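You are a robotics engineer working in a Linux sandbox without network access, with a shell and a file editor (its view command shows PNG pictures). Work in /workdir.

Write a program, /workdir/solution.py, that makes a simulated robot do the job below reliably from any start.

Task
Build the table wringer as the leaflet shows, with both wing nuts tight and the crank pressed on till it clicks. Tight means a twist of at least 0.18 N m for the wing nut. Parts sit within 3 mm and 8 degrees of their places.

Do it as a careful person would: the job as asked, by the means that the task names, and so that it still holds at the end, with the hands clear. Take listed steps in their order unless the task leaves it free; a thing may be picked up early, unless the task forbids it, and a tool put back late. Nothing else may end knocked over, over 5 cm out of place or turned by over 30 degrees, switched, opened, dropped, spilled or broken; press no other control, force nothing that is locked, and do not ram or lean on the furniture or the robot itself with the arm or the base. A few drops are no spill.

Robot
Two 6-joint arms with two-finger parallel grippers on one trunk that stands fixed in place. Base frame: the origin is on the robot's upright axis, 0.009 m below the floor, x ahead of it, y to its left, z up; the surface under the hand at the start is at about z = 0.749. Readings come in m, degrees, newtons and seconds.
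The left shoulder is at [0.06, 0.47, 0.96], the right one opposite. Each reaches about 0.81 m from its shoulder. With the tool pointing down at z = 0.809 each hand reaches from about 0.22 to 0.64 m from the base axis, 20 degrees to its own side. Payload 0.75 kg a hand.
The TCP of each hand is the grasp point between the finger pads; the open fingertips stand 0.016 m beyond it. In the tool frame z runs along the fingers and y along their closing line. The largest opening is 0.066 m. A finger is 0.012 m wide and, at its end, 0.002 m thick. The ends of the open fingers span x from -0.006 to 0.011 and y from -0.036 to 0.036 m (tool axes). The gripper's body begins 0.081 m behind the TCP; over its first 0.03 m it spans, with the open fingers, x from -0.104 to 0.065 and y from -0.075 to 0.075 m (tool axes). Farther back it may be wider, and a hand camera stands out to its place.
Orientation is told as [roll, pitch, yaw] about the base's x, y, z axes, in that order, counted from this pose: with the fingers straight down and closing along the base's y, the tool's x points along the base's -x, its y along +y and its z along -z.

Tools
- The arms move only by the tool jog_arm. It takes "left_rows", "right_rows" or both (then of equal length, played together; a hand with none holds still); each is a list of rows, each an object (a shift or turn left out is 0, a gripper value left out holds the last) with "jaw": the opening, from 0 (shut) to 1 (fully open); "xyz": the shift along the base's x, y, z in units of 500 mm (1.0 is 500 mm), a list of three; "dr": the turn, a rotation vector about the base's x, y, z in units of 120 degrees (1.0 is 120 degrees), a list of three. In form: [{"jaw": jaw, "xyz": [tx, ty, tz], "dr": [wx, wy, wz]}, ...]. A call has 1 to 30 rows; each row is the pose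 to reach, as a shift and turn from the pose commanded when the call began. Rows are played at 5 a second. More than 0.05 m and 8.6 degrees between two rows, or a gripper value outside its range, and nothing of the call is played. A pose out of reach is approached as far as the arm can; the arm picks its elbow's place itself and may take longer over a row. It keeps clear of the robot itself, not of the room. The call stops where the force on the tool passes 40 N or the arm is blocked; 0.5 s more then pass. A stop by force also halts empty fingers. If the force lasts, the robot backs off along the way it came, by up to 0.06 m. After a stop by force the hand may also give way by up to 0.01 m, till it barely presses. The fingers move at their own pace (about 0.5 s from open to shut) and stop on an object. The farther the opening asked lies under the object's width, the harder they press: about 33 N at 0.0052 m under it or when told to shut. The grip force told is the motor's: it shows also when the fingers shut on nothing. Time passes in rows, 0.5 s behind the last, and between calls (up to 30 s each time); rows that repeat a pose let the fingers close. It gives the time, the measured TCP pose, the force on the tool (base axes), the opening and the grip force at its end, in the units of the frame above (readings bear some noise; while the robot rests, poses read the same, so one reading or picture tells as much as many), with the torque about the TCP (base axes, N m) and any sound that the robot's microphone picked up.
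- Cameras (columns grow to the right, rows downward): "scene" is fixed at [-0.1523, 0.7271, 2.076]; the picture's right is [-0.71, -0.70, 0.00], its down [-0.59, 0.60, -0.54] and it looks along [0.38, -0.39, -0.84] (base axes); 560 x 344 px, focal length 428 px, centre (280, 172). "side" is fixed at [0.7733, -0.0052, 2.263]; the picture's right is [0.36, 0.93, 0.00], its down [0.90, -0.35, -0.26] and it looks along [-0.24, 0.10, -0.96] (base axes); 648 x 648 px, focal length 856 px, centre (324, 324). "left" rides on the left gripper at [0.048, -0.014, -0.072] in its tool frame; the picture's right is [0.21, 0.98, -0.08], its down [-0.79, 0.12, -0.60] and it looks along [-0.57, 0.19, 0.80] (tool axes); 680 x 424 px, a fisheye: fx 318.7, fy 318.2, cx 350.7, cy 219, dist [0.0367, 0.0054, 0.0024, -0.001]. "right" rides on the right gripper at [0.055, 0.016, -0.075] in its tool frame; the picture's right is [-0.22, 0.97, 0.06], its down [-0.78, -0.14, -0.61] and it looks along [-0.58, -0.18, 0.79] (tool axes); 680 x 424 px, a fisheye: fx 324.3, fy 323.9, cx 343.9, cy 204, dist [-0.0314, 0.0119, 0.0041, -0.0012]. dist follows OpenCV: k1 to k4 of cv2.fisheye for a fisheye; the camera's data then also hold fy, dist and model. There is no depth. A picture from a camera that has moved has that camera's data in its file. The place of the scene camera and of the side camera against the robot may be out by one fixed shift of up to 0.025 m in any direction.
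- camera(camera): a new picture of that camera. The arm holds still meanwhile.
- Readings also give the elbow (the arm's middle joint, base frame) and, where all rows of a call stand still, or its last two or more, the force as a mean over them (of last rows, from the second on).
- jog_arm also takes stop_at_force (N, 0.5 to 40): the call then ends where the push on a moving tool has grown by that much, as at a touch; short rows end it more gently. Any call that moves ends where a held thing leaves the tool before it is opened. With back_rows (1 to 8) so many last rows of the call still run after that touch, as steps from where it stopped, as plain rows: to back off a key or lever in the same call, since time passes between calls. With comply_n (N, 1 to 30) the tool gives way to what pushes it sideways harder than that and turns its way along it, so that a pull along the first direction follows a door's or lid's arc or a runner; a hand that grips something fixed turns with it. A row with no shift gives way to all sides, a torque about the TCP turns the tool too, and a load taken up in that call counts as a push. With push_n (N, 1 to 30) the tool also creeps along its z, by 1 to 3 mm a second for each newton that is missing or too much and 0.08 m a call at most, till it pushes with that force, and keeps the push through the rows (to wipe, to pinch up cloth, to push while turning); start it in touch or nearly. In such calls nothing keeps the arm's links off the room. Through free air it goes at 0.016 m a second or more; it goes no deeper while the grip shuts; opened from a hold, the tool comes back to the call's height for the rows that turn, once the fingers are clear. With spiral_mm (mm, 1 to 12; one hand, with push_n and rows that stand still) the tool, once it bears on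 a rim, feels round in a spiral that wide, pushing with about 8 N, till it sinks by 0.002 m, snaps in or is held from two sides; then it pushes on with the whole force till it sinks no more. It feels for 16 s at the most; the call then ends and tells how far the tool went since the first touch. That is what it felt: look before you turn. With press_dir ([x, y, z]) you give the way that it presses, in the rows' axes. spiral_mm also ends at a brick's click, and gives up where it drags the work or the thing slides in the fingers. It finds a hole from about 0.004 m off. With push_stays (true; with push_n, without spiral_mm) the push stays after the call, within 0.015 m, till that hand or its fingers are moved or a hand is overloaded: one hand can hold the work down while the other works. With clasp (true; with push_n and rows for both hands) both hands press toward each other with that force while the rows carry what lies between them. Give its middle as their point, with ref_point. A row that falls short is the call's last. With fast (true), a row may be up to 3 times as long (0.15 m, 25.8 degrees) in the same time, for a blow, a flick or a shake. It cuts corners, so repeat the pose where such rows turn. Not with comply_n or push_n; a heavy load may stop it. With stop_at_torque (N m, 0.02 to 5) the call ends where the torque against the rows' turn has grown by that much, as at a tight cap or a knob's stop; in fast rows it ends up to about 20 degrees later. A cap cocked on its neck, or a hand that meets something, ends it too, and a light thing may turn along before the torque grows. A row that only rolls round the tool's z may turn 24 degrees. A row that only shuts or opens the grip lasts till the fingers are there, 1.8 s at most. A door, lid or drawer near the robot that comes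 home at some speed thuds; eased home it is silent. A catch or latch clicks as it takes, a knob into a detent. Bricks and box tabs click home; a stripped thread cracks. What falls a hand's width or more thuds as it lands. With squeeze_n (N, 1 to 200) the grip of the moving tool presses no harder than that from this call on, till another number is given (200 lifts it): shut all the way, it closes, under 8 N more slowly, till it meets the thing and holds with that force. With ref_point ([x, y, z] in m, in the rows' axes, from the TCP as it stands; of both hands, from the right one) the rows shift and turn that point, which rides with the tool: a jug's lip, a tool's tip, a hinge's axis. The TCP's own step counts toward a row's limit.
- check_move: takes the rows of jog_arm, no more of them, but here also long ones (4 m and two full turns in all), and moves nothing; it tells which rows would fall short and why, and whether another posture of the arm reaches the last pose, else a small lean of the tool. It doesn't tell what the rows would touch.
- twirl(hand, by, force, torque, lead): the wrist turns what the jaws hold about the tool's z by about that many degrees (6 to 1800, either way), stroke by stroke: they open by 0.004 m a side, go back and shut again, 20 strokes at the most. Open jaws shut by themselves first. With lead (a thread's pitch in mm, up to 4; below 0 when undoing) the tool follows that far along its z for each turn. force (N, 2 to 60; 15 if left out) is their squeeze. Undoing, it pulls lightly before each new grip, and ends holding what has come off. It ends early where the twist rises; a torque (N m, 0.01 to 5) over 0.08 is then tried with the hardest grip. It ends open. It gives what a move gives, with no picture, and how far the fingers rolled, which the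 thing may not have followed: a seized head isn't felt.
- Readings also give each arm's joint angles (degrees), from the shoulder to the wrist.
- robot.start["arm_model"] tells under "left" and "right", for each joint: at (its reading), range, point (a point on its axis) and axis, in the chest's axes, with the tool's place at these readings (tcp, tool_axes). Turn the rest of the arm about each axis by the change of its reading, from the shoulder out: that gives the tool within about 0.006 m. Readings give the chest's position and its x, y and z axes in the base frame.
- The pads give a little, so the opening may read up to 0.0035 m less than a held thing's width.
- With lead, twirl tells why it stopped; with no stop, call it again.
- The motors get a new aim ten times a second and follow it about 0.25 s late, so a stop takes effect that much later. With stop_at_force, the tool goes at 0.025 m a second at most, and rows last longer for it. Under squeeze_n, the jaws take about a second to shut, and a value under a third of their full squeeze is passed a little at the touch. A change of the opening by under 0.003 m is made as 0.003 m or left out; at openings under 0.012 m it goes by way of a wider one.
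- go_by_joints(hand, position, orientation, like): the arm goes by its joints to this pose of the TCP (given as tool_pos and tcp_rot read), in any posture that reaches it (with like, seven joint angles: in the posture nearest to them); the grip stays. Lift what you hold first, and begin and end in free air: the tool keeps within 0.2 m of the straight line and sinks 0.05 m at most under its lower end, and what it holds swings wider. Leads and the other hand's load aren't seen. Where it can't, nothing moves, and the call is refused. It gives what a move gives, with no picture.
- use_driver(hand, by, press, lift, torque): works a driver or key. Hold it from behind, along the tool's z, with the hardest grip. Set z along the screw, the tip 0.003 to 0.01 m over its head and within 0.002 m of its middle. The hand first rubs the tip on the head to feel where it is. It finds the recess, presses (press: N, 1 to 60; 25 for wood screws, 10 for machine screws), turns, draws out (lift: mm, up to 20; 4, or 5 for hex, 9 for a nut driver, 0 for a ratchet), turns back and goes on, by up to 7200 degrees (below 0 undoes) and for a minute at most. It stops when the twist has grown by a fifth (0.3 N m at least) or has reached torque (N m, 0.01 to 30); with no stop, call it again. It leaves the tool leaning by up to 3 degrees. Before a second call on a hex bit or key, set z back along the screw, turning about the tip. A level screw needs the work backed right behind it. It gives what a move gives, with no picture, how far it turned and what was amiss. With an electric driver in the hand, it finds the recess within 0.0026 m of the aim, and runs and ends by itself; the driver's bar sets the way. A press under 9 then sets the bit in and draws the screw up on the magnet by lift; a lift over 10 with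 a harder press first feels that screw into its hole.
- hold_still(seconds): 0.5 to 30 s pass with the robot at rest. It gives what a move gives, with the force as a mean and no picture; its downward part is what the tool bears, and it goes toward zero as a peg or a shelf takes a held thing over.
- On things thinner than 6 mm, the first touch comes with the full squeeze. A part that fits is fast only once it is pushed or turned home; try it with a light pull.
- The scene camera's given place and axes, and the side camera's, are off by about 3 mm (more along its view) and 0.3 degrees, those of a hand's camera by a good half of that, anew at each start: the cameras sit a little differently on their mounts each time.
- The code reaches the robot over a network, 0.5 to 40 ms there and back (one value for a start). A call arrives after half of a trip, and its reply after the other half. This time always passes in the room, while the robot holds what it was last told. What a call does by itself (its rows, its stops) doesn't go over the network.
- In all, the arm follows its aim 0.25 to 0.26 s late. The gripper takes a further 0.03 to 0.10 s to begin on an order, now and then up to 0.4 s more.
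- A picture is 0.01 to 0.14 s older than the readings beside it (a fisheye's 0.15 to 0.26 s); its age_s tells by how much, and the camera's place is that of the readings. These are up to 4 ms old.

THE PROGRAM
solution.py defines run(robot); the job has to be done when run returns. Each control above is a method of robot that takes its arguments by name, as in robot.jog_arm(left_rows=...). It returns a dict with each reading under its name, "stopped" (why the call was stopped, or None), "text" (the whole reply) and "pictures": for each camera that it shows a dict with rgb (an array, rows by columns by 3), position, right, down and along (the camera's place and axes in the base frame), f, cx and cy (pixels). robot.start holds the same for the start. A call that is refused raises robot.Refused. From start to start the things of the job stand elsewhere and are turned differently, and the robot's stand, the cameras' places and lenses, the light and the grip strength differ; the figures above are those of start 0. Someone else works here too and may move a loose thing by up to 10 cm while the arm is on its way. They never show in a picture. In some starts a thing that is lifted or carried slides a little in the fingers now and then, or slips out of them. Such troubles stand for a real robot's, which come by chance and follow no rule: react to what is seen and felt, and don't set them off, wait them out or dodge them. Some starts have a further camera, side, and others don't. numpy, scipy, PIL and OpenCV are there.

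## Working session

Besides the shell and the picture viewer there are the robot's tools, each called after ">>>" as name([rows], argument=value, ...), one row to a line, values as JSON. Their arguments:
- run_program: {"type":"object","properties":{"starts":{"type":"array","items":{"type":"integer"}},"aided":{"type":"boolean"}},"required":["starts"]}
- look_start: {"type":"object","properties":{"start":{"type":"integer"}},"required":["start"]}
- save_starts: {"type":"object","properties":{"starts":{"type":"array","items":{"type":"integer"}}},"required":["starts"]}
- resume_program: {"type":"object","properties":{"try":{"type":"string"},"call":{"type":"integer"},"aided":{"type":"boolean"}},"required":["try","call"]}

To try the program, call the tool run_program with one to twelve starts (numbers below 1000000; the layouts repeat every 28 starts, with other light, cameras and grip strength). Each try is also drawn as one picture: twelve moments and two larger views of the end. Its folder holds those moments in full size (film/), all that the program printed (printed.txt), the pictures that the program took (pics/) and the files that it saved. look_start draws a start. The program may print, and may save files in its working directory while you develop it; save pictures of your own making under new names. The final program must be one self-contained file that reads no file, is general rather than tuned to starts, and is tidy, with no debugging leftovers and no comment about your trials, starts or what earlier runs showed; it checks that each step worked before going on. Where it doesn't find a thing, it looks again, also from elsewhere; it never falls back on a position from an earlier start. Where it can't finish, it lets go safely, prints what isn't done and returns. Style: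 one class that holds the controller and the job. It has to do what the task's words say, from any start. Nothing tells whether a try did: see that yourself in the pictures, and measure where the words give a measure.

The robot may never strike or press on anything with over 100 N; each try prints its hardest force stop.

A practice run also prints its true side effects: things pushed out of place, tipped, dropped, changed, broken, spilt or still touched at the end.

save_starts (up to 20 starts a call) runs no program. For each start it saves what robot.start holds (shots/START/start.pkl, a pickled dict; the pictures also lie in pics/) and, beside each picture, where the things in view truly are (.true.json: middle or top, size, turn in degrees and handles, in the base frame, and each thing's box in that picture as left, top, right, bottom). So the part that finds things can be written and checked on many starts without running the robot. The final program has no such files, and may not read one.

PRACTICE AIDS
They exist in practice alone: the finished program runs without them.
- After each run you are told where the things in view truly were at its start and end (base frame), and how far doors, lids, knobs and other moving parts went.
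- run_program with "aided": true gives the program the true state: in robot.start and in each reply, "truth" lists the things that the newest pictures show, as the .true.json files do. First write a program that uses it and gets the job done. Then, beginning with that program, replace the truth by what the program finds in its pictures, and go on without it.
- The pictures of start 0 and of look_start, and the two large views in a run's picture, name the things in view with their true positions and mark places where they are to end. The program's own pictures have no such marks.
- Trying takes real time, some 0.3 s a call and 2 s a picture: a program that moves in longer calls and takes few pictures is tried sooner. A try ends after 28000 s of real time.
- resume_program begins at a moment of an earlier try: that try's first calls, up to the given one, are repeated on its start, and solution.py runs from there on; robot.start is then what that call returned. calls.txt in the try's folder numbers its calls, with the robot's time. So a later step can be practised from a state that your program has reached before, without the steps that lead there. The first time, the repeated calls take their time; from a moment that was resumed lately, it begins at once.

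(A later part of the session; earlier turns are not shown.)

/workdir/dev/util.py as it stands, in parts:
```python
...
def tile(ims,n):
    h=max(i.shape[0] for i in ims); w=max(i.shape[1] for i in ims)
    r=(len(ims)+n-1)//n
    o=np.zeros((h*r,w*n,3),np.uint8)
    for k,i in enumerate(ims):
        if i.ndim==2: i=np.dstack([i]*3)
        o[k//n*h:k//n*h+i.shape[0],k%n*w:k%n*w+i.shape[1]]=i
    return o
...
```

>>> run_program(starts=[12,16,18,9,5,3,22], aided=true)

```text
start 12: the program ran to its end; ended at 1780 s after 1158 calls; force stops 0; side effects: none; picture: runs/056_start12/film.png
truly, at the start (base frame, m): green wringer frame middle [0.567, 0.266, 0.835], turned 93.0 degrees; white drip pan middle [0.636, 0.558, 0.741], turned 8.0 degrees; wooden bearing block middle [0.507, 0.494, 0.742], turned -73.0 degrees; wooden bearing block middle [0.485, -0.263, 0.742], turned -140.0 degrees; brass pressure block middle [0.36, -0.167, 0.755], turned -86.0 degrees; brass pressure block middle [0.706, 0.198, 0.755], turned 116.0 degrees; red rubber buffer middle [0.577, 0.085, 0.742], turned 102.0 degrees; red rubber buffer middle [0.579, 0.775, 0.742], turned 168.0 degrees; cream drive roller middle [0.441, 0.27, 0.758], turned 3.0 degrees; grey top roller middle [0.369, 0.278, 0.758], turned -177.0 degrees; green top bar middle [0.632, 0.677, 0.739], turned 20.0 degrees; wing nut middle [0.578, -0.191, 0.74], turned 93.0 degrees; wing nut middle [0.395, -0.027, 0.74], turned 16.0 degrees; green wringer crank middle [0.49, -0.017, 0.745], turned 18.0 degrees; wooden roller rest middle [0.406, 0.28, 0.746], turned -87.0 degrees
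truly, at the end (base frame, m): green wringer frame middle [0.552, 0.517, 0.835], turned 86.0 degrees; white drip pan middle [0.552, 0.518, 0.749], turned -94.0 degrees; wooden bearing block middle [0.563, 0.65, 0.802], turned 86.0 degrees; wooden bearing block middle [0.542, 0.382, 0.802], turned 85.0 degrees; brass pressure block middle [0.542, 0.382, 0.878], turned 86.0 degrees; brass pressure block middle [0.562, 0.65, 0.878], turned 86.0 degrees; red rubber buffer middle [0.543, 0.382, 0.901], turned 139.0 degrees; red rubber buffer middle [0.562, 0.651, 0.901], turned -164.0 degrees; cream drive roller middle [0.553, 0.528, 0.814], turned 175.0 degrees; grey top roller middle [0.553, 0.514, 0.853], turned -5.0 degrees; green top bar middle [0.552, 0.517, 0.919], turned 85.0 degrees; wing nut middle [0.521, 0.384, 0.936], turned 1.0 degrees; wing nut middle [0.541, 0.652, 0.936], turned 89.0 degrees; green wringer crank middle [0.563, 0.726, 0.778], turned -76.0 degrees; wooden roller rest middle [0.403, 0.28, 0.746], turned -87.0 degrees

start 16: the program ran to its end; ended at 1238 s after 849 calls; force stops 0; side effects: none; picture: runs/056_start16/film.png
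truly, at the start (base frame, m): green wringer frame middle [0.579, -0.034, 0.855], turned -99.0 degrees; white drip pan middle [0.471, 0.206, 0.756], turned 9.0 degrees; wooden bearing block middle [0.323, -0.422, 0.757], turned 145.0 degrees; wooden bearing block middle [0.255, -0.254, 0.757], turned -84.0 degrees; brass pressure block middle [0.449, -0.015, 0.771], turned -107.0 degrees; brass pressure block middle [0.299, -0.343, 0.771], turned -110.0 degrees; red rubber buffer middle [0.331, -0.287, 0.757], turned -130.0 degrees; red rubber buffer middle [0.494, -0.253, 0.757], turned 18.0 degrees; cream drive roller middle [0.371, -0.045, 0.774], turned -16.0 degrees; grey top roller middle [0.301, -0.011, 0.774], turned 164.0 degrees; green top bar middle [0.56, 0.37, 0.754], turned -11.0 degrees; wing nut middle [0.603, 0.445, 0.754], turned -100.0 degrees; wing nut middle [0.341, 0.321, 0.754], turned -65.0 degrees; green wringer crank middle [0.449, -0.362, 0.76], turned -2.0 degrees; wooden roller rest middle [0.339, -0.022, 0.762], turned -106.0 degrees
truly, at the end (base frame, m): green wringer frame middle [0.443, 0.425, 0.855], turned -82.0 degrees; white drip pan middle [0.447, 0.421, 0.771], turned 97.0 degrees; wooden bearing block middle [0.323, -0.422, 0.757], turned 145.0 degrees; wooden bearing block middle [0.255, -0.254, 0.757], turned -84.0 degrees; brass pressure block middle [0.348, 0.213, 0.771], turned -179.0 degrees; brass pressure block middle [0.299, -0.343, 0.771], turned -110.0 degrees; red rubber buffer middle [0.331, -0.287, 0.757], turned -130.0 degrees; red rubber buffer middle [0.494, -0.253, 0.757], turned 18.0 degrees; cream drive roller middle [0.37, -0.044, 0.774], turned -16.0 degrees; grey top roller middle [0.3, -0.011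, 0.774], turned 164.0 degrees; green top bar middle [0.504, 0.629, 0.754], turned -6.0 degrees; wing nut middle [0.63, 0.499, 0.758], turned -107.0 degrees; wing nut middle [0.341, 0.321, 0.754], turned -65.0 degrees; green wringer crank middle [0.449, -0.362, 0.76], turned -2.0 degrees

start 18: the program ran to its end; ended at 2125 s after 1348 calls; force stops 3, the hardest at 59 N; side effects: none; picture: runs/056_start18/film.png
truly, at the start (base frame, m): green wringer frame middle [0.494, 0.28, 0.851], turned -97.0 degrees; white drip pan middle [0.484, 0.575, 0.75], turned -168.0 degrees; wooden bearing block middle [0.274, 0.091, 0.751], turned 131.0 degrees; wooden bearing block middle [0.405, -0.104, 0.751], turned 22.0 degrees; brass pressure block middle [0.24, -0.049, 0.765], turned -94.0 degrees; brass pressure block middle [0.28, -0.129, 0.765], turned 94.0 degrees; red rubber buffer middle [0.471, 0.08, 0.751], turned -109.0 degrees; red rubber buffer middle [0.254, 0.687, 0.751], turned 79.0 degrees; cream drive roller middle [0.345, 0.321, 0.765], turned -32.0 degrees; grey top roller middle [0.251, 0.331, 0.768], turned 175.0 degrees; green top bar middle [0.553, 0.719, 0.748], turned -11.0 degrees; wing nut middle [0.366, 0.272, 0.748], turned 167.0 degrees; wing nut middle [0.25, 0.041, 0.748], turned -97.0 degrees; green wringer crank middle [0.383, 0.041, 0.755], turned 9.0 degrees; wooden roller rest middle [0.291, 0.327, 0.756], turned -95.0 degrees; wringer leaflet middle [0.68, 0.018, 0.879], turned -100.0 degrees
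truly, at the end (base frame, m): green wringer frame middle [0.498, 0.301, 0.851], turned -99.0 degrees; white drip pan middle [0.499, 0.3, 0.759], turned 81.0 degrees; wooden bearing block middle [0.474, 0.158, 0.816], turned -99.0 degrees; wooden bearing block middle [0.521, 0.444, 0.816], turned 81.0 degrees; brass pressure block middle [0.475, 0.158, 0.898], turned 81.0 degrees; brass pressure block middle [0.521, 0.444, 0.898], turned 81.0 degrees; red rubber buffer middle [0.52, 0.444, 0.922], turned 120.0 degrees; red rubber buffer middle [0.475, 0.158, 0.922], turned -170.0 degrees; cream drive roller middle [0.495, 0.291, 0.828], turned 171.0 degrees; grey top roller middle [0.499, 0.302, 0.871], turned 171.0 degrees; green top bar middle [0.497, 0.3, 0.941], turned -99.0 degrees; wing nut middle [0.544, 0.441, 0.96], turned 88.0 degrees; wing nut middle [0.497, 0.155, 0.96], turned -65.0 degrees; green wringer crank middle [0.462, 0.089, 0.799], turned -8.0 degrees; wooden roller rest middle [0.291, 0.328, 0.756], turned -98.0 degrees; pink conditioner flask middle [0.384, -0.741, 0.812], turned -95.0 degrees

start 9: the program ran to its end; ended at 1826 s after 1150 calls; force stops 0; side effects: none; picture: runs/056_start9/film.png
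truly, at the start (base frame, m): green wringer frame middle [0.53, -0.019, 0.858], turned -72.0 degrees; white drip pan middle [0.511, 0.291, 0.758], turned 62.0 degrees; wooden bearing block middle [0.292, -0.316, 0.759], turned 88.0 degrees; wooden bearing block middle [0.339, 0.52, 0.759], turned -94.0 degrees; brass pressure block middle [0.322, -0.403, 0.773], turned -134.0 degrees; brass pressure block middle [0.626, -0.267, 0.773], turned -107.0 degrees; red rubber buffer middle [0.231, 0.563, 0.758], turned -106.0 degrees; red rubber buffer middle [0.306, -0.167, 0.758], turned 141.0 degrees; cream drive roller middle [0.369, 0.101, 0.776], turned 5.0 degrees; grey top roller middle [0.292, 0.108, 0.776], turned -175.0 degrees; green top bar middle [0.458, 0.445, 0.756], turned 15.0 degrees; wing nut middle [0.306, -0.109, 0.756], turned -177.0 degrees; wing nut middle [0.34, -0.202, 0.756], turned -73.0 degrees; green wringer crank middle [0.487, -0.282, 0.762], turned 11.0 degrees; wooden roller rest middle [0.331, 0.111, 0.763], turned -85.0 degrees
truly, at the end (base frame, m): green wringer frame middle [0.49, 0.463, 0.858], turned -81.0 degrees; white drip pan middle [0.491, 0.462, 0.766], turned 99.0 degrees; wooden bearing block middle [0.467, 0.605, 0.823], turned 99.0 degrees; wooden bearing block middle [0.515, 0.319, 0.823], turned 99.0 degrees; brass pressure block middle [0.466, 0.604, 0.905], turned -81.0 degrees; brass pressure block middle [0.514, 0.319, 0.904], turned -81.0 degrees; red rubber buffer middle [0.513, 0.319, 0.929], turned 112.0 degrees; cream drive roller middle [0.493, 0.451, 0.835], turned 9.0 degrees; grey top roller middle [0.489, 0.463, 0.878], turned 10.0 degrees; green top bar middle [0.491, 0.462, 0.948], turned -81.0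 degrees; wing nut middle [0.536, 0.324, 0.967], turned -50.0 degrees; wing nut middle [0.489, 0.609, 0.967], turned -19.0 degrees; green wringer crank middle [0.526, 0.25, 0.806], turned -172.0 degrees

start 5: the program ran to its end; ended at 1357 s after 879 calls; force stops 0; side effects: none; picture: runs/056_start5/film.png
truly, at the start (base frame, m): green wringer frame middle [0.535, 0.222, 0.844], turned -68.0 degrees; white drip pan middle [0.33, 0.407, 0.756], turned -55.0 degrees; wooden bearing block middle [0.564, -0.049, 0.757], turned -104.0 degrees; wooden bearing block middle [0.29, -0.293, 0.757], turned 32.0 degrees; brass pressure block middle [0.389, -0.166, 0.769], turned 34.0 degrees; brass pressure block middle [0.4, 0.099, 0.769], turned -149.0 degrees; red rubber buffer middle [0.4, 0.013, 0.757], turned 76.0 degrees; red rubber buffer middle [0.504, -0.054, 0.757], turned 81.0 degrees; cream drive roller middle [0.342, 0.102, 0.772], turned -1.0 degrees; grey top roller middle [0.275, 0.115, 0.772], turned 179.0 degrees; green top bar middle [0.575, 0.475, 0.754], turned -157.0 degrees; wing nut middle [0.214, 0.372, 0.754], turned -25.0 degrees; wing nut middle [0.432, 0.166, 0.754], turned 162.0 degrees; green wringer crank middle [0.469, -0.209, 0.76], turned 6.0 degrees; wooden roller rest middle [0.309, 0.114, 0.761], turned -91.0 degrees
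truly, at the end (base frame, m): green wringer frame middle [0.391, 0.511, 0.844], turned -62.0 degrees; white drip pan middle [0.393, 0.511, 0.763], turned -62.0 degrees; wooden bearing block middle [0.451, 0.401, 0.813], turned 118.0 degrees; wooden bearing block middle [0.331, 0.623, 0.813], turned -62.0 degrees; brass pressure block middle [0.45, 0.401, 0.884], turned 118.0 degrees; brass pressure block middle [0.332, 0.623, 0.884], turned -62.0 degrees; red rubber buffer middle [0.451, 0.402, 0.905], turned -32.0 degrees; red rubber buffer middle [0.333, 0.624, 0.905], turned 74.0 degrees; cream drive roller middle [0.393, 0.509, 0.824], turned -152.0 degrees; grey top roller middle [0.387, 0.518, 0.861], turned 28.0 degrees; green top bar middle [0.392, 0.513, 0.922], turned -62.0 degrees; wing nut middle [0.349, 0.632, 0.938], turned -54.0 degrees; wing nut middle [0.468, 0.41, 0.938], turned -88.0 degrees; green wringer crank middle [0.483, 0.277, 0.783], turned -40.0 degrees

start 3: the program ran to its end; ended at 1743 s after 1090 calls; force stops 5, the hardest at 56 N; side effects: none; picture: runs/056_start3/film.png
truly, at the start (base frame, m): green wringer frame middle [0.597, 0.199, 0.856], turned -176.0 degrees; white drip pan middle [0.471, 0.496, 0.755], turned -5.0 degrees; wooden bearing block middle [0.538, -0.102, 0.756], turned 109.0 degrees; wooden bearing block middle [0.282, 0.401, 0.756], turned 38.0 degrees; brass pressure block middle [0.568, -0.025, 0.77], turned -171.0 degrees; brass pressure block middle [0.433, 0.052, 0.77], turned -112.0 degrees; red rubber buffer middle [0.332, -0.26, 0.756], turned 152.0 degrees; red rubber buffer middle [0.504, 0.019, 0.756], turned -168.0 degrees; cream drive roller middle [0.328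, 0.163, 0.773], turned -178.0 degrees; grey top roller middle [0.26, 0.179, 0.773], turned -2.0 degrees; green top bar middle [0.489, 0.691, 0.753], turned 173.0 degrees; wing nut middle [0.209, 0.553, 0.753], turned 139.0 degrees; wing nut middle [0.4, -0.257, 0.753], turned 48.0 degrees; green wringer crank middle [0.377, -0.129, 0.759], turned -25.0 degrees; wooden roller rest middle [0.287, 0.175, 0.76], turned -88.0 degrees; wringer leaflet middle [0.734, -0.199, 0.876], turned -89.0 degrees
truly, at the end (base frame, m): green wringer frame middle [0.447, 0.393, 0.856], turned 134.0 degrees; white drip pan middle [0.45, 0.393, 0.764], turned 134.0 degrees; wooden bearing block middle [0.548, 0.289, 0.82], turned 134.0 degrees; wooden bearing block middle [0.346, 0.498, 0.82], turned -46.0 degrees; brass pressure block middle [0.345, 0.498, 0.903], turned 134.0 degrees; brass pressure block middle [0.547, 0.288, 0.903], turned 134.0 degrees; red rubber buffer middle [0.345, 0.496, 0.927], turned 13.0 degrees; red rubber buffer middle [0.546, 0.288, 0.927], turned -108.0 degrees; cream drive roller middle [0.439, 0.4, 0.833], turned -136.0 degrees; grey top roller middle [0.448, 0.394, 0.876], turned 44.0 degrees; green top bar middle [0.446, 0.393, 0.947], turned 134.0 degrees; wing nut middle [0.532, 0.272, 0.965], turned -42.0 degrees; wing nut middle [0.33, 0.481, 0.965], turned -152.0 degrees; green wringer crank middle [0.262, 0.513, 0.764], turned 71.0 degrees

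start 22: the program ran to its end; ended at 1429 s after 902 calls; force stops 0; side effects: none; picture: runs/056_start22/film.png
truly, at the start (base frame, m): green wringer frame middle [0.499, 0.04, 0.84], turned -96.0 degrees; white drip pan middle [0.5, 0.391, 0.747], turned 2.0 degrees; wooden bearing block middle [0.39, -0.161, 0.748], turned 63.0 degrees; wooden bearing block middle [0.226, 0.32, 0.748], turned -70.0 degrees; brass pressure block middle [0.307, -0.247, 0.761], turned -163.0 degrees; brass pressure block middle [0.273, -0.125, 0.761], turned -27.0 degrees; red rubber buffer middle [0.466, -0.346, 0.748], turned 8.0 degrees; red rubber buffer middle [0.327, -0.082, 0.748], turned -91.0 degrees; cream drive roller middle [0.346, 0.103, 0.763], turned -17.0 degrees; grey top roller middle [0.262, 0.135, 0.763], turned 162.0 degrees; green top bar middle [0.372, 0.55, 0.745], turned -171.0 degrees; wing nut middle [0.267, 0.374, 0.745], turned 57.0 degrees; wing nut middle [0.336, -0.3, 0.745], turned 48.0 degrees; green wringer crank middle [0.531, -0.183, 0.751], turned 30.0 degrees; wooden roller rest middle [0.317, 0.124, 0.752], turned -107.0 degrees; wringer leaflet middle [0.749, -0.156, 0.866], turned -89.0 degrees
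truly, at the end (base frame, m): green wringer frame middle [0.503, 0.313, 0.84], turned -98.0 degrees; white drip pan middle [0.504, 0.312, 0.755], turned 82.0 degrees; wooden bearing block middle [0.522, 0.446, 0.807], turned -98.0 degrees; wooden bearing block middle [0.485, 0.182, 0.807], turned 82.0 degrees; brass pressure block middle [0.521, 0.446, 0.882], turned -98.0 degrees; brass pressure block middle [0.483, 0.182, 0.882], turned 82.0 degrees; red rubber buffer middle [0.483, 0.183, 0.905], turned 6.0 degrees; red rubber buffer middle [0.521, 0.445, 0.905], turned -39.0 degrees; cream drive roller middle [0.502, 0.304, 0.819], turned -8.0 degrees; grey top roller middle [0.502, 0.315, 0.858], turned 172.0 degrees; green top bar middle [0.504, 0.314, 0.922], turned -98.0 degrees; wing nut middle [0.505, 0.178, 0.94], turned 123.0 degrees; wing nut middle [0.543, 0.442, 0.94], turned 175.0 degrees; green wringer crank middle [0.475, 0.118, 0.791], turned 172.0 degrees
```

```bash
cd /workdir/dev && cat sb; for s in 12 16 18 9 5 3 22; do echo "== $s"; ./sb 056_start$s | cut -c1-150; done
```

```text
#!/bin/bash
# setbacks only, repeated ones merged
for d in /workdir/runs/$1*; do echo "== ${d##*/}"; grep -E "checkpoint|SETBACK|STOP|TEXT|Error|line [0-9]+, in|Stopped|built" $d/out.txt | sed -E 's/ +/ /g; s/^ ?([0-9]+) [0-9]+ == checkpoint (\S+).*/\1 <\2>/; s/^ ?([0-9]+) [0-9]+ SETBACK/\1/; s/^ ?([0-9]+) [0-9]+ STOP.*hand\): (.{25}).*/\1 STOP \2/; s/^ ?([0-9]+) [0-9]+ TEXT heard:/\1/; s/\. Not done.*//' | awk '{k=$0; sub(/^[0-9]+ /,"",k); if(k==p){c++}else{if(c)printf "(+%d)",c; c=0; printf "; %s",substr($0,1,140)}; p=k}END{print ""}' | sed -E 's/(; [0-9]+ <[a-z0-9-]+>)+(; [0-9]+ <[a-z0-9-]+>)/\2/g'; done
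== 12
== 056_start12
; 676 <wing-1>; 700 it is not held as it should be [fit_part>advance>check_load]; 847 <cran1>; 907 it is not seen at its seat [fit_part>press_crank>se
== 16
== 056_start16
; 43 <plac>; 127 STOP the held thing left the t; 127 it has slipped out of the fingers [withdraw>follow>follow]; 238 STOP the held thing left the t; 2
== 18
== 056_start18
; 0 <find>; 34 the cream roller is nowhere to be seen [persist>map_table]; 79 <plac>; 87 the fingers missed it [persist>clear_away>advance]; 98 no han
== 9
== 056_start9
; 558 <bras1>; 561 it is not where it was [advance>grasp>see_lying]; 981 <cran1>; 1099 snap; The wringer is built.; 1150 <end>
== 5
== 056_start5
; 147 <bear1>; 167 it is not where it was [advance>grasp>see_lying]; 269 <bras1>; 294 STOP the held thing left the t; 294 it has slipped out of the fi
== 3
== 056_start3
; 476 <wing1>; 482 STOP the force on the tool pas; 482 the fingers ran into something [fit_part>advance>grasp]; 490 STOP the force on the tool pas; 49
== 22
== 056_start22
; 264 <grey1>; 273 STOP the held thing left the t; 273 it has slipped out of the fingers [travel>follow>follow]; 561 <wing-1>; 570 STOP the held thing
```

```bash
cd /workdir/dev && ./sb 056 | sed 's/\[[a-z_]*>/[/g' | cut -c1-1700
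```

```text
== 056_start12
; 676 <wing-1>; 700 it is not held as it should be [advance>check_load]; 847 <cran1>; 907 it is not seen at its seat [press_crank>seat_error]; 955 it is not where it was [grasp>see_lying](+10); 1099 no hand can get at it [next_leg>odd_pinch]; 1109 it is not where it was [grasp>see_lying](+5); Stopped at crank: it is not where it was; 1158 <end>
== 056_start16
; 43 <plac>; 127 STOP the held thing left the t; 127 it has slipped out of the fingers [follow>follow]; 238 STOP the held thing left the t; 241 it has slipped out of the fingers [follow>follow]; 294 STOP the held thing left the t; 297 it has slipped out of the fingers [follow>follow]; 374 <pan1>; 404 it is not where it was [grasp>see_lying]; 458 it is nowhere to be seen [next_leg>search_again](+5); 755 it is not where it was [grasp>see_lying]; 810 it is nowhere to be seen [next_leg>search_again]; 828 no grip is within reach [next_leg>relay](+9); Stopped at pan: no grip is within reach; 849 <end>
== 056_start18
; 0 <find>; 34 the cream roller is nowhere to be seen [map_table]; 79 <plac>; 87 the fingers missed it [clear_away>advance]; 98 no hand can get at it [next_leg>odd_pinch](+2); 135 it is not where it was [grasp>see_lying]; 245 <bear1>; 245 no hand can get at it [next_leg>odd_pinch]; 314 <crea1>; 345 STOP the force on the tool pas(+1); 375 it does not go in [advance>insert]; 378 STOP the arm was blocked (hand; 380 STOP the arm was blocked; the ; 430 <grey1>; 446 STOP the force on the tool pas; 598 <bar1>; 607 STOP the held thing left the t; 607 it has slipped out of the fingers [follow>follow]; 698 <wing1>; 760 STOP the held thing left the t; 760 it has slipped out of the fingers [follow>follow]; 1002 <cran1>; 1053 it is not seen at its seat [press_crank>seat_error]; 1183 it does not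 click home [fit_part>press_crank](+1); 1303 snap; The wringer is built.; 1348 <end>
== 056_start22
; 264 <grey1>; 273 STOP the held thing left the t; 273 it has slipped out of the fingers [follow>follow]; 561 <wing-1>; 570 STOP the held thing left the t; 570 it has slipped out of the fingers [follow>follow]; 703 <cran1>; 820 it does not click home [fit_part>press_crank]; 853 the frame is not where it was [seat_error>see_frame]; 865 it does not click home [fit_part>press_crank]; 890 snap; The wringer is built.; 902 <end>
== 056_start3
; 476 <wing1>; 482 STOP the force on the tool pas; 482 the fingers ran into something [advance>grasp]; 490 STOP the force on the tool pas; 490 the fingers ran into something [advance>grasp]; 503 it is not held as it should be [advance>check_load]; 512 it has moved [advance>grasp]; 520 STOP the force on the tool pas; 520 the fingers ran into something [advance>grasp]; 529 STOP the force on the tool pas; 538 it has moved [advance>grasp]; 575 it has slipped in the fingers [check_load>see_load]; 858 <cran1>; 939 STOP the force on the tool pas; 975 it does not click home [fit_part>press_crank]; 985 it is not seen at its seat [press_crank>seat_error]; 991 no hand can get at it [next_leg>odd_pinch](+16); Stopped at crank: no hand can get at it; 1090 <end>
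== 056_start5
; 147 <bear1>; 167 it is not where it was [grasp>see_lying]; 269 <bras1>; 294 STOP the held thing left the t; 294 it has slipped out of the fingers [follow>follow]; 410 <bar1>; 417 STOP the held thing left the t; 417 it has slipped out of the fingers [follow>follow]; 685 <cran1>; 744 it is not seen at its seat [press_crank>seat_error]; 752 it is not where it was [grasp>see_lying]; 768 it has slipped in the fingers [check_load>see_load]; 771 STOP the arm was blocked; the ; 781 it is not where it was [grasp>see_lying](+2); 822 it has slipped in the fingers [check_load>see_load]; 834 it is not where it was [grasp>see_lying]; 840 it is out of reach [grasp>travel](+3); 850 it is not where it was [grasp>see_lying]; 866 it is out of reach [grasp>travel](+5); Stopped at crank: it is out of reach; 879 <end>
== 056_start9
; 558 <bras1>; 561 it is not where it was [grasp>see_lying]; 981 <cran1>; 1099 snap; The wringer is built.; 1150 <end>
```

```bash
cd /workdir/dev && f(){ echo "== $1"; ./lo 056_start$1 $2 $3 | grep -v "frame frame\|checkpoint find\|^Stopped\|^The" | sed 's/ crank / /; s/cream/c/; s/grey/g/; s/^ *\([0-9]*\) [0-9]* /\1 /' | cut -c1-135; }; f 12 885 965 | grep -v "feel 0"; f 5 722 752| grep -v "feel 0"; f 18 1030 1060| grep -v "feel 0"
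```

```text
== 12
885 feel 1.2 d1.7 [19.2 -0.3 1 0 -0.1 -0.1] T eng 2.2 yz [11.3 -23.1] tilt 91 c 0.1 g -1.9
890 load s34 w26 n21 [0 0 0.1 0 0.7 0 ] dw -0.7
891 prod F2.5 r7/10 frame [23.4 -0.1 -0.1 0.2 0.1 -0.3] T eng 17.1 yz [10.3 -23.1] tilt 90 c 0.1 g -2.9
892 prod F4.8 r7/8 frame [19.5 0.2 0 0.1 0.1 -0.7] T eng 20.2 yz [11.1 -23.1] tilt 90 c 0.1 g -2.9
893 prod F6.3 r11/12 frame [19.3 0.2 -0.1 0 -0.1 -0.4] T eng 19.2 yz [11.1 -23.1] tilt 90 c -0.9 g -2.9
894 prod F8.7 r11/11 frame [18.8 0.1 -0.4 -0.1 -0.2 -0.3] T eng 20.2 yz [11 -23.1] tilt 90 c -0.9 g -2.9
895 feel pressed [-0.1 -1.7 0.8 0 -0.4 -0.4] T eng 20.1 yz [10 -22.1] tilt 90 c -0.9 g -2.9
901 seated s11 w11 n101 [0 -1.4 -0.2 -1.4 -8.1 -2 ] 
903 seated s13 w13 n72 [0 -0.2 -0.1 -1.5 -24.7 4.1] 
905 seated s12 w6 n102 [-0.4 2 -0.1 -1.7 -29.1 4 ] 
907 seated s11 w9 n113 [-0.1 -4.5 1 2.2 29.6 -0.4] 
907 SETBACK it is not seen at its seat [fit_part>press_crank>seat_error]
953 LEG left cost 17.6 at [585.4 726.5 747.5] tilt 29 [401 686.7 748.7]
955 lying s12 w8 n134 [2.1 6.8 0.4 -0.5 0.1 3.4] 
955 SETBACK it is not where it was [advance>grasp>see_lying]
965 LEG left cost 19.9 at [706.3 312.4 747.2] tilt 41 [431.4 806.2 748.7]
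== 5
722 feel 1.2 d1.0 [16.6 0.8 0.6 0 -0.1 0.1] T eng 2.2 yz [15.9 -18.9] tilt 91 c -0.9 g -1.8
723 feel 1.9 d1.2 [16.5 0.9 0.3 -0.1 -0.2 0 ] T eng 1.3 yz [15.9 -18.9] tilt 91 c -1.8 g -1.8
728 load s33 w30 n82 [0 -0.1 0.3 0.6 0.3 0.3] dw -0.7
729 prod F2.5 r-5/9 frame [23.6 -0.4 0.5 0 -0.2 0.2] T eng 10.3 yz [16.2 -17.9] tilt 91 c -1.8 g -2.7
730 prod F4.8 r3/6 frame [23.2 -0.3 0.6 -0.1 -0.2 0.3] T eng 10.3 yz [16.2 -17.9] tilt 91 c -1.8 g -2.7
731 prod F7.1 r4/7 frame [23 -0.2 0.6 0 -0.1 0.3] T eng 10.3 yz [16.2 -17.9] tilt 91 c -1.8 g -2.7
732 feel pressed [6.1 0.9 2 -0.2 -0.1 0.5] T eng 12.5 yz [16.2 -17.9] tilt 91 c -1.8 g -2.7
738 seated s9 w9 n108 [2.3 -1.9 -0.8 -15.2 36.5 5.5] 
740 seated s13 w9 n72 [3.9 -7.2 -0.2 83.4 -132.7 -7.9] 
742 seated s17 w18 n101 [3.9 -5.6 0.6 -17.9 32.6 2.9] 
744 seated s10 w9 n80 [-1.9 3 -0.1 -9.1 26.5 2.2] 
744 SETBACK it is not seen at its seat [fit_part>press_crank>seat_error]
750 LEG left cost 15.0 at [495.4 369.6 758.7] tilt 29 [461.4 310.8 760 ]
752 lying s13 w7 n112 [-1.4 5.5 0 0.1 0.3 -0.5] 
752 SETBACK it is not where it was [advance>grasp>see_lying]
== 18
1030 feel 2.6 d2.1 [13.6 -1.5 2.8 0.4 0 0 ] T eng 9.7 yz [28.1 8.8] tilt 92 c 0.5 g -1.2
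1033 feel 1.2 d2.5 [8.7 -1.5 2.3 0.2 0.1 0.3] T eng 14.8 yz [28.2 8.8] tilt 92 c 0.5 g -1.2
1035 load s21 w21 n93 [0.9 0 -0.8 0.1 -2.3 -0.6] dw -0.7
1036 prod F2.5 r-2/4 frame [22.8 -0.2 -0.4 0.4 0.1 0.1] T eng 17.6 yz [26.8 9.8] tilt 90 c 0.5 g -1.2
1037 prod F4.1 r-1/4 frame [21.6 0 0.1 0.2 -0.1 0.3] T eng 18.8 yz [27.6 9.8] tilt 90 c 0.5 g -1.2
1038 prod F5.8 r-1/5 frame [20.6 0 0.3 0.1 -0.1 0.1] T eng 19.8 yz [27.4 9.8] tilt 90 c 0.5 g -1.2
1039 prod F7.8 r-1/5 frame [19.7 -0.1 0 0.3 -0.1 0.2] T eng 20.8 yz [27.3 9.8] tilt 90 c 0.5 g -1.2
1040 feel pressed [3.4 -0.8 2.4 0.7 -0.2 0.4] T eng 21.9 yz [28.1 9.8] tilt 90 c 0.5 g -1.2
1047 seated s3 w3 n123 [-0.6 -2.5 -0.1 -17.1 -119.4 -3.1] 
1049 seated s11 w4 n145 [-1 -0.4 0.8 -29.8 -164 2.3] 
1051 seated s16 w4 n103 [3.1 18.7 0.7 7.1 37.3 5.3] 
1053 seated s7 w2 n140 [-1.2 -4.4 -0.9 -25 -159.2 -5.7] 
1053 SETBACK it is not seen at its seat [fit_part>press_crank>seat_error]
1059 LEG right cost 6.3 at [418.9 72.1 754.3] tilt 35 seat
```

```bash
cd /workdir/dev && cat tl; python - <<'E'
from util import *
ims=[]
for r,ns in (('12',(901,903,905,907)),('5',(738,740,742,744)),('18',(1047,1049,1051,1053))):
    for n in ns:
        im=cv2.imread('/workdir/runs/056_start%s/v%04d.jpg'%(r,n)); ims.append(im[90:490,480:900])
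cv2.imwrite('/tmp/t.jpg',tile(ims,4))
E
```

```text
#!/usr/bin/env python
import sys,cv2,glob,numpy as np
d=sorted(glob.glob('/workdir/runs/'+sys.argv[1]))[-1]; ims=[]
for n in sys.argv[2:]:
    im=cv2.imread(d+'/v%04d.jpg'%int(n)); cv2.putText(im,n,(10,40),0,1.2,(255,255,255),3); ims.append(im)
c=1 if len(ims)==1 else 2 if len(ims)<=6 else 3
while len(ims)%c: ims.append(ims[0]*0)
im=np.vstack([np.hstack(ims[i:i+c]) for i in range(0,len(ims),c)]); s=min(1,1300/im.shape[1])
cv2.imwrite('/tmp/t.jpg',cv2.resize(im,None,fx=s,fy=s,interpolation=cv2.INTER_AREA),[1,88])
```

View /tmp/t.jpg

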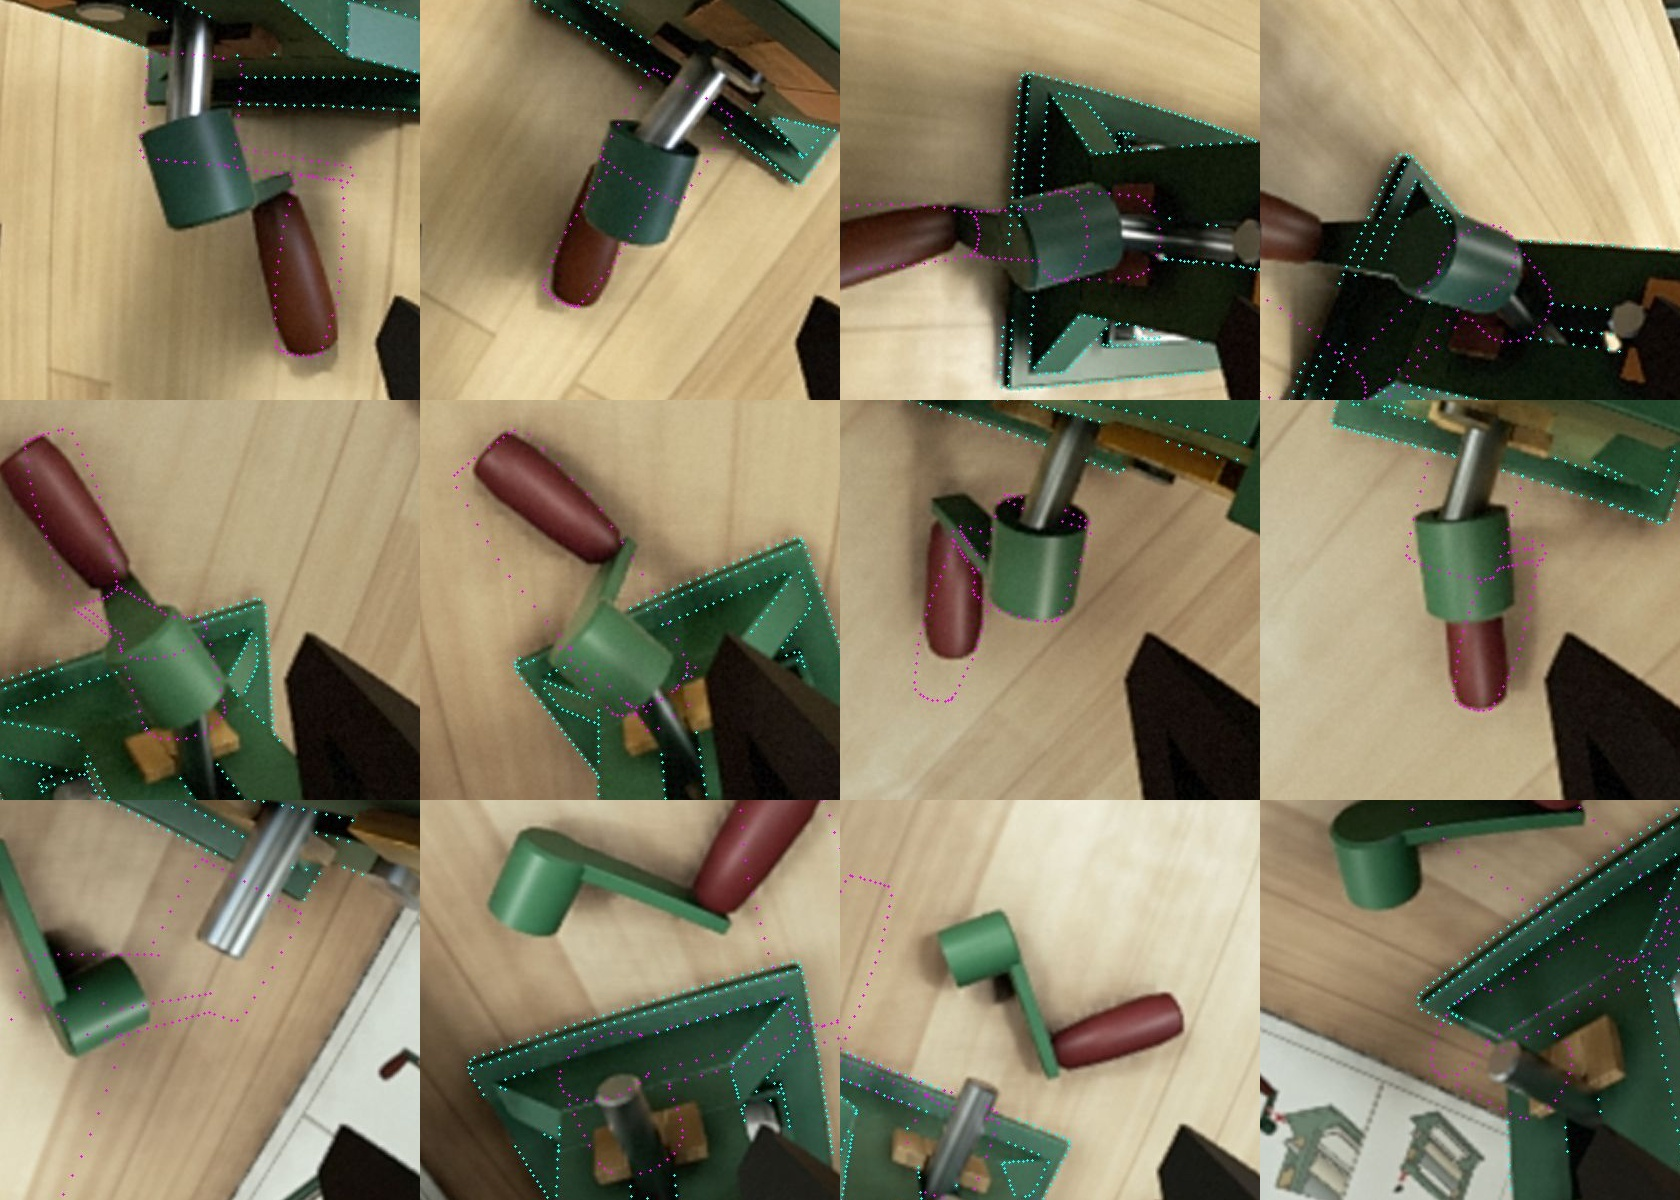

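```bash
cd /workdir/dev && for s in 9 22 18 3; do echo "== $s"; grep -E "LEG crank|feel pressed|SEAT cr|SEAT grey|clamp|snap|prod [0-9-]|SETBACK|STOP" ../runs/056_start$s/out.txt | awk '/LEG crank/{f=1} f' | sed -E 's/ +/ /g; s/\[ /[/g; s/^ ?([0-9]+) [0-9]+ /\1 /; s/ crank / /; s/ yaw.*//; s/cream/c/; s/grey/g/; s/(SEAT [cg] \[[-0-9.]+)[^]]*\] (\[[-0-9.]+).*/\1 \2/' | cut -c1-110 | tr '\n' ';'; echo; done
```

```text
== 9
981 LEG right cost 23.8 at [492.6 -277. 763.8] tilt 3 [296.7 19.9 764.5];996 LEG left cost 18.4 at [265.4 65.4 762.9] tilt 39 seat;1064 feel pressed [-0.3 1.5 0.6 -0.2 -0.2 -0. ] T eng 20.1 yz [27.9 8. ] tilt 91 c -3.6 g -3.1;1070 SEAT [4.7 1.2 2.6 -0. 6.6 0.2] [1.6 -3. -4. ] tilt 97;1072 SEAT [4.7 1. 2.8 0. 6.7 -0.1] [1.6 -3. -4. ] tilt 97;1090 prod 8.3 frame [0.8 0.1 0.4 -0.2 -0.3 -1. ] T eng 21.5 yz [-2.1 -29. ] tilt 90 c -4.6 g -4.3;1097 clamp at [0.6 1.7 4.2 0.1 -0.1 0.7] T eng 21.5 yz [-2.1 -30. ] tilt 92 c -4.6 g -4.3;1099 TEXT heard: snap;1099 clamp shut 60.5 [-2.6 2.1 -0.3 -0.1 1.6 -0.1] T eng 22.7 yz [-2.8 -28. ] tilt 90 c -5.6 g -4.3;1104 SEAT c [-6.9 [-5.6;1106 SEAT c [-6.8 [-5.6;1108 SEAT g [-5.3 [-4.3;1110 SEAT g [-5.1 [-4.3;1140 prod 6.0 frame [-0.7 -1.2 0.1 -0.4 0.2 0.6] T eng 22.7 yz [-2.7 -28. ] tilt 90 c -0.5 g -0.2;1143 SEAT c [0. [-0.5;1145 SEAT c [-0.1 [-0.5;1147 SEAT g [-0.8 [-0.2;1149 SEAT g [-0.4 [-0.2;
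== 22
703 LEG right cost 22.3 at [536.2 -184.7 749.6] tilt 2 [442.7 -66.9 751.3];718 LEG left cost 16.8 at [396.3 -88. 749.8] tilt 39 seat;748 feel pressed [2.1 0.7 1.8 1.1 -0.5 0.6] T eng 20.3 yz [27.1 9.7] tilt 90 c -0.8 g -1.0;754 SEAT [8. 1.3 0.2 -0. 6.5 1.3] [4.2 0.4 -4.6] tilt 98;756 SEAT [8.7 1.2 1. -0. 7.3 0.6] [4.2 0.4 -4.6] tilt 98;771 prod 7.2 frame [-2.6 5.8 1.6 -0. -0.2 0.8] T eng 20.0 yz [-1. -27.3] tilt 91 c -3.8 g -2.9;778 clamp at [27.6 -15.9 0.8 -0.8 -0.4 -3.4] T eng 19.5 yz [7.3 -27.3] tilt 92 c -3.8 g -3.9;780 clamp shut 0.0 [-5.7 -14. -27. -4.1 1.6 -0.2] T eng 19.5 yz [7.3 -27.3] tilt 92 c -3.8 g -3.9;785 SEAT c [-4. [-4.;787 SEAT c [-3.5 [-4.;789 SEAT g [-4.2 [-2.9;791 SEAT g [-4. [-2.9;811 prod 3.8 frame [-0.6 -1.3 -1.1 0.5 0.8 -0.2] T eng 18.6 yz [8. -27.3] tilt 92 c -0.8 g 0.2;814 SEAT c [0.4 [-0.9;816 SEAT c [0.3 [-0.9;818 SEAT g [-0.7 [0.2;820 SEAT g [-0.2 [0.2;820 SETBACK it does not click home [persist>fit_part>press_crank];824 SEAT [2.7 -0.3 1. -0. 2.4 0.2] [1.7 8. -0.6] tilt 92;826 SEAT [2.7 0.6 -0.3 -0. 2.2 1.3] [1.7 8. -0.6] tilt 92;839 prod 1.3 frame [1. 0.9 2.7 0.3 0.3 0.4] T eng 19.5 yz [7.8 -27.3] tilt 91 c -0.8 g 0.2;846 clamp at [29.9 -14.6 2.5 -0.4 -0.5 -3.6] T eng 20.1 yz [10.8 -27.3] tilt 92 c -0.8 g 0.2;848 clamp shut 0.0 [-4.4 -14.1 -28.2 -4.1 1.7 -0.3] T eng 20.1 yz [10.8 -27.3] tilt 92 c -0.8 g 0.2;853 SETBACK the frame is not where it was [centre_rollers>seat_error>see_frame];859 SEAT c [-3.5 [-0.8;861 SEAT c [-0.3 [-0.8;863 SEAT g [-1.2 [0.1;865 SEAT g [-0.3 [0.1;865 SETBACK it does not click home [persist>fit_part>press_crank];869 SEAT [2. -0.4 1.1 0. 2.1 -0.1] [0.4 0.4 -0.6] tilt 92;881 prod 0.5 frame [-0.6 -0.1 -0.8 0.4 -0.1 0. ] T eng 19.9 yz [0.3 -26.3] tilt 90 c -1.8 g -0.8;888 clamp at [0.1 1.8 5.1 -0.2 -0. -0.1] T eng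 19.9 yz [0.3 -27.3] tilt 91 c -1.8 g -0.8;890 TEXT heard: snap;890 clamp shut 59.2 [-3.8 2.1 2.5 0.1 2.8 -1. ] T eng 20.9 yz [0. -26.3] tilt 90 c -2.8 g -1.8;895 SEAT c [-4.8 [-2.8;897 SEAT c [-1.4 [-2.8;899 SEAT g [-2.4 [-1.8;901 SEAT g [-1.4 [-1.8;
== 18
1002 LEG right cost 20.8 at [374.6 40.3 754.9] tilt 36 seat;1040 feel pressed [3.4 -0.8 2.4 0.7 -0.2 0.4] T eng 21.9 yz [28.1 9.8] tilt 90 c 0.5 g -1.2;1053 SETBACK it is not seen at its seat [fit_part>press_crank>seat_error];1059 LEG right cost 6.3 at [418.9 72.1 754.3] tilt 35 seat;1101 feel pressed [1. -0.9 1.8 -0.6 0.5 -0.5] T eng 22.8 yz [-21.7 -19.2] tilt 90 c 0.5 g -1.2;1108 SEAT [11.5 -1.3 1.1 -0. 6.8 2.8] [7.8 2.8 -4.2] tilt 97;1110 SEAT [11.5 -1.4 1.1 -0. 6.7 2.5] [7.8 2.8 -4.2] tilt 97;1132 prod 15.4 frame [1.3 1.3 4.7 1.1 -1.2 0. ] T eng 22.3 yz [-0. -29.2] tilt 90 c -3.6 g -5.3;1139 clamp at [31.1 -19. 2.5 -0.3 -0.3 -4.2] T eng 21.3 yz [0.1 -30.2] tilt 92 c -3.6 g -5.3;1141 clamp shut 0.0 [0.1 -12.4 -22. -3.4 0.9 -0.6] T eng 21.3 yz [0.1 -30.2] tilt 92 c -3.6 g -5.3;1146 SEAT c [-4.1 [-3.5;1148 SEAT c [-3.3 [-3.5;1150 SEAT g [-5.3 [-5.3;1152 SEAT g [-4.4 [-5.3;1174 prod 3.9 frame [-0.9 -2. -0.8 0.4 0.6 -0.1] T eng 21.1 yz [-1.4 -30.2] tilt 92 c -0.5 g -2.1;1177 SEAT c [-2.2 [-0.5;1179 SEAT c [0.5 [-0.5;1181 SEAT g [-1.7 [-2.1;1183 SEAT g [-1.2 [-2.1;1183 SETBACK it does not click home [persist>fit_part>press_crank];1187 SEAT [2.1 -0.8 1.2 0. 1.7 -1.5] [1.3 -1.4 -1.2] tilt 92;1212 prod 5.9 frame [1.2 2.2 1.4 0.2 -0.5 0.4] T eng 21.3 yz [-0. -29.2] tilt 90 c -4.6 g -5.3;1219 clamp at [31.6 -19. 2.7 -0.2 -0.4 -4.1] T eng 21.3 yz [-0. -30.2] tilt 92 c -4.6 g -5.3;1221 clamp shut 0.0 [0.5 -11.7 -21.9 -3.1 0.5 -0.3] T eng 20.1 yz [-0.9 -30.2] tilt 93 c -4.6 g -5.3;1226 SEAT c [-4.2 [-4.6;1228 SEAT c [-3.6 [-4.6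;1230 SEAT g [-5.4 [-5.3;1232 SEAT g [-4.6 [-5.3;1255 prod 4.2 frame [-1. 1.1 1.8 0.3 0.2 0. ] T eng 20.1 yz [-1.4 -31.2] tilt 94 c -1.5 g -2.1;1258 SEAT c [-3.3 [-1.5;1260 SEAT c [-0.4 [-1.5;1262 SEAT g [-3. [-2.1;1264 SEAT g [-1. [-2.1;1264 SETBACK it does not click home [persist>fit_part>press_crank];1268 SEAT [3.1 -0.1 1.8 0. 3.4 -2.2] [1.3 -1.4 -2.2] tilt 94;1270 SEAT [3.2 0. 1.5 0. 3.5 -3.2] [1.3 -1.4 -2.2] tilt 94;1294 prod 7.1 frame [1.2 2.7 1.6 0.5 -0.4 -0.1] T eng 21.3 yz [-0. -29.2] tilt 90 c -4.6 g -4.3;1301 clamp at [-0.2 1.5 4.2 -0.1 -0.1 0.3] T eng 21.3 yz [-0. -30.2] tilt 92 c -4.6 g -4.3;1303 TEXT heard: snap;1303 clamp shut 61.2 [-3.1 2.3 0.4 -0.1 2.3 -0.9] T eng 23.4 yz [0.5 -29.2] tilt 90 c -5.6 g -5.3;1308 SEAT c [-6.2 [-5.6;1310 SEAT c [-5. [-5.6;1312 SEAT g [-5.5 [-5.3;1314 SEAT g [-5.1 [-5.3;1338 prod 5.1 frame [-0.8 -0.4 1.3 -0.2 0. 0.2] T eng 22.3 yz [-0.9 -28.2] tilt 90 c -2.5 g -1.2;1341 SEAT c [-3.9 [-2.5;1343 SEAT c [-1. [-2.5;1345 SEAT g [-1.4 [-1.2;1347 SEAT g [-0.6 [-1.2;
== 3
858 LEG right cost 19.8 at [378.3 -124.4 761.6] tilt 0 [292.5 -100.5 762.4];873 LEG left cost 14.6 at [260.4 -55.5 760.7] tilt 39 seat;908 feel pressed [-4.1 1.2 -0.3 0.3 -0.2 -0.1] T eng 21.9 yz [28.2 9.7] tilt 90 c -3.7 g -2.1;914 SEAT [5.4 1.7 -1.1 -0. 5. 1.3] [4.3 -5. -2.4] tilt 97;916 SEAT [6.1 0.9 -0.1 -0. 5.4 2.4] [4.3 -5. -2.4] tilt 97;930 prod 10.1 frame [0.8 2.8 2.5 0.7 0.6 -0.9] T eng 22.2 yz [-0.8 -28.3] tilt 90 c -3.7 g -2.8;937 clamp at [-1.5 -10.4 8.8 -3.3 0.5 1.2] T eng 20.9 yz [1.3 -29.3] tilt 92 c -4.4 g -2.1;939 STOP jog_arm stopped in row 1 (left hand): the force on the tool passed its limit at 48 N (the readings ar;939 clamp shut 53.6 [-10.4 -9.6 2.6 -3.8 -1. 0.3] T eng 11.8 yz [9.2 -36.3] tilt 101 c -4.4 g -2.8;945 SEAT c [-5.7 [-4.4;947 SEAT c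 [-2.9 [-4.4;949 SEAT g [-3.9 [-2.8;951 SEAT g [-4.1 [-2.8;966 prod 3.5 frame [-1. -1.8 2.5 0.1 0.3 0.4] T eng 22.9 yz [48.7 -67.3] tilt 86 c -2.3 g 0.0;969 SEAT c [-0.7 [-2.2;971 SEAT c [-0.7 [-2.2;973 SEAT g [-1.4 [0.;975 SEAT g [-0.4 [0.;975 SETBACK it does not click home [persist>fit_part>press_crank];985 SETBACK it is not seen at its seat [fit_part>press_crank>seat_error];991 SETBACK no hand can get at it [fit_part>next_leg>odd_pinch];997 SETBACK no hand can get at it [fit_part>next_leg>odd_pinch];1003 SETBACK no hand can get at it [fit_part>next_leg>odd_pinch];1009 SETBACK no hand can get at it [fit_part>next_leg>odd_pinch];1015 SETBACK no hand can get at it [fit_part>next_leg>odd_pinch];1021 SETBACK no hand can get at it [fit_part>next_leg>odd_pinch];1027 SETBACK no hand can get at it [fit_part>next_leg>odd_pinch];1033 SETBACK no hand can get at it [fit_part>next_leg>odd_pinch];1039 SETBACK no hand can get at it [fit_part>next_leg>odd_pinch];1045 SETBACK no hand can get at it [fit_part>next_leg>odd_pinch];1051 SETBACK no hand can get at it [fit_part>next_leg>odd_pinch];1057 SETBACK no hand can get at it [fit_part>next_leg>odd_pinch];1063 SETBACK no hand can get at it [fit_part>next_leg>odd_pinch];1069 SETBACK no hand can get at it [fit_part>next_leg>odd_pinch];1075 SETBACK no hand can get at it [fit_part>next_leg>odd_pinch];1081 SETBACK no hand can get at it [fit_part>next_leg>odd_pinch];1087 SETBACK no hand can get at it [fit_part>next_leg>odd_pinch];
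```

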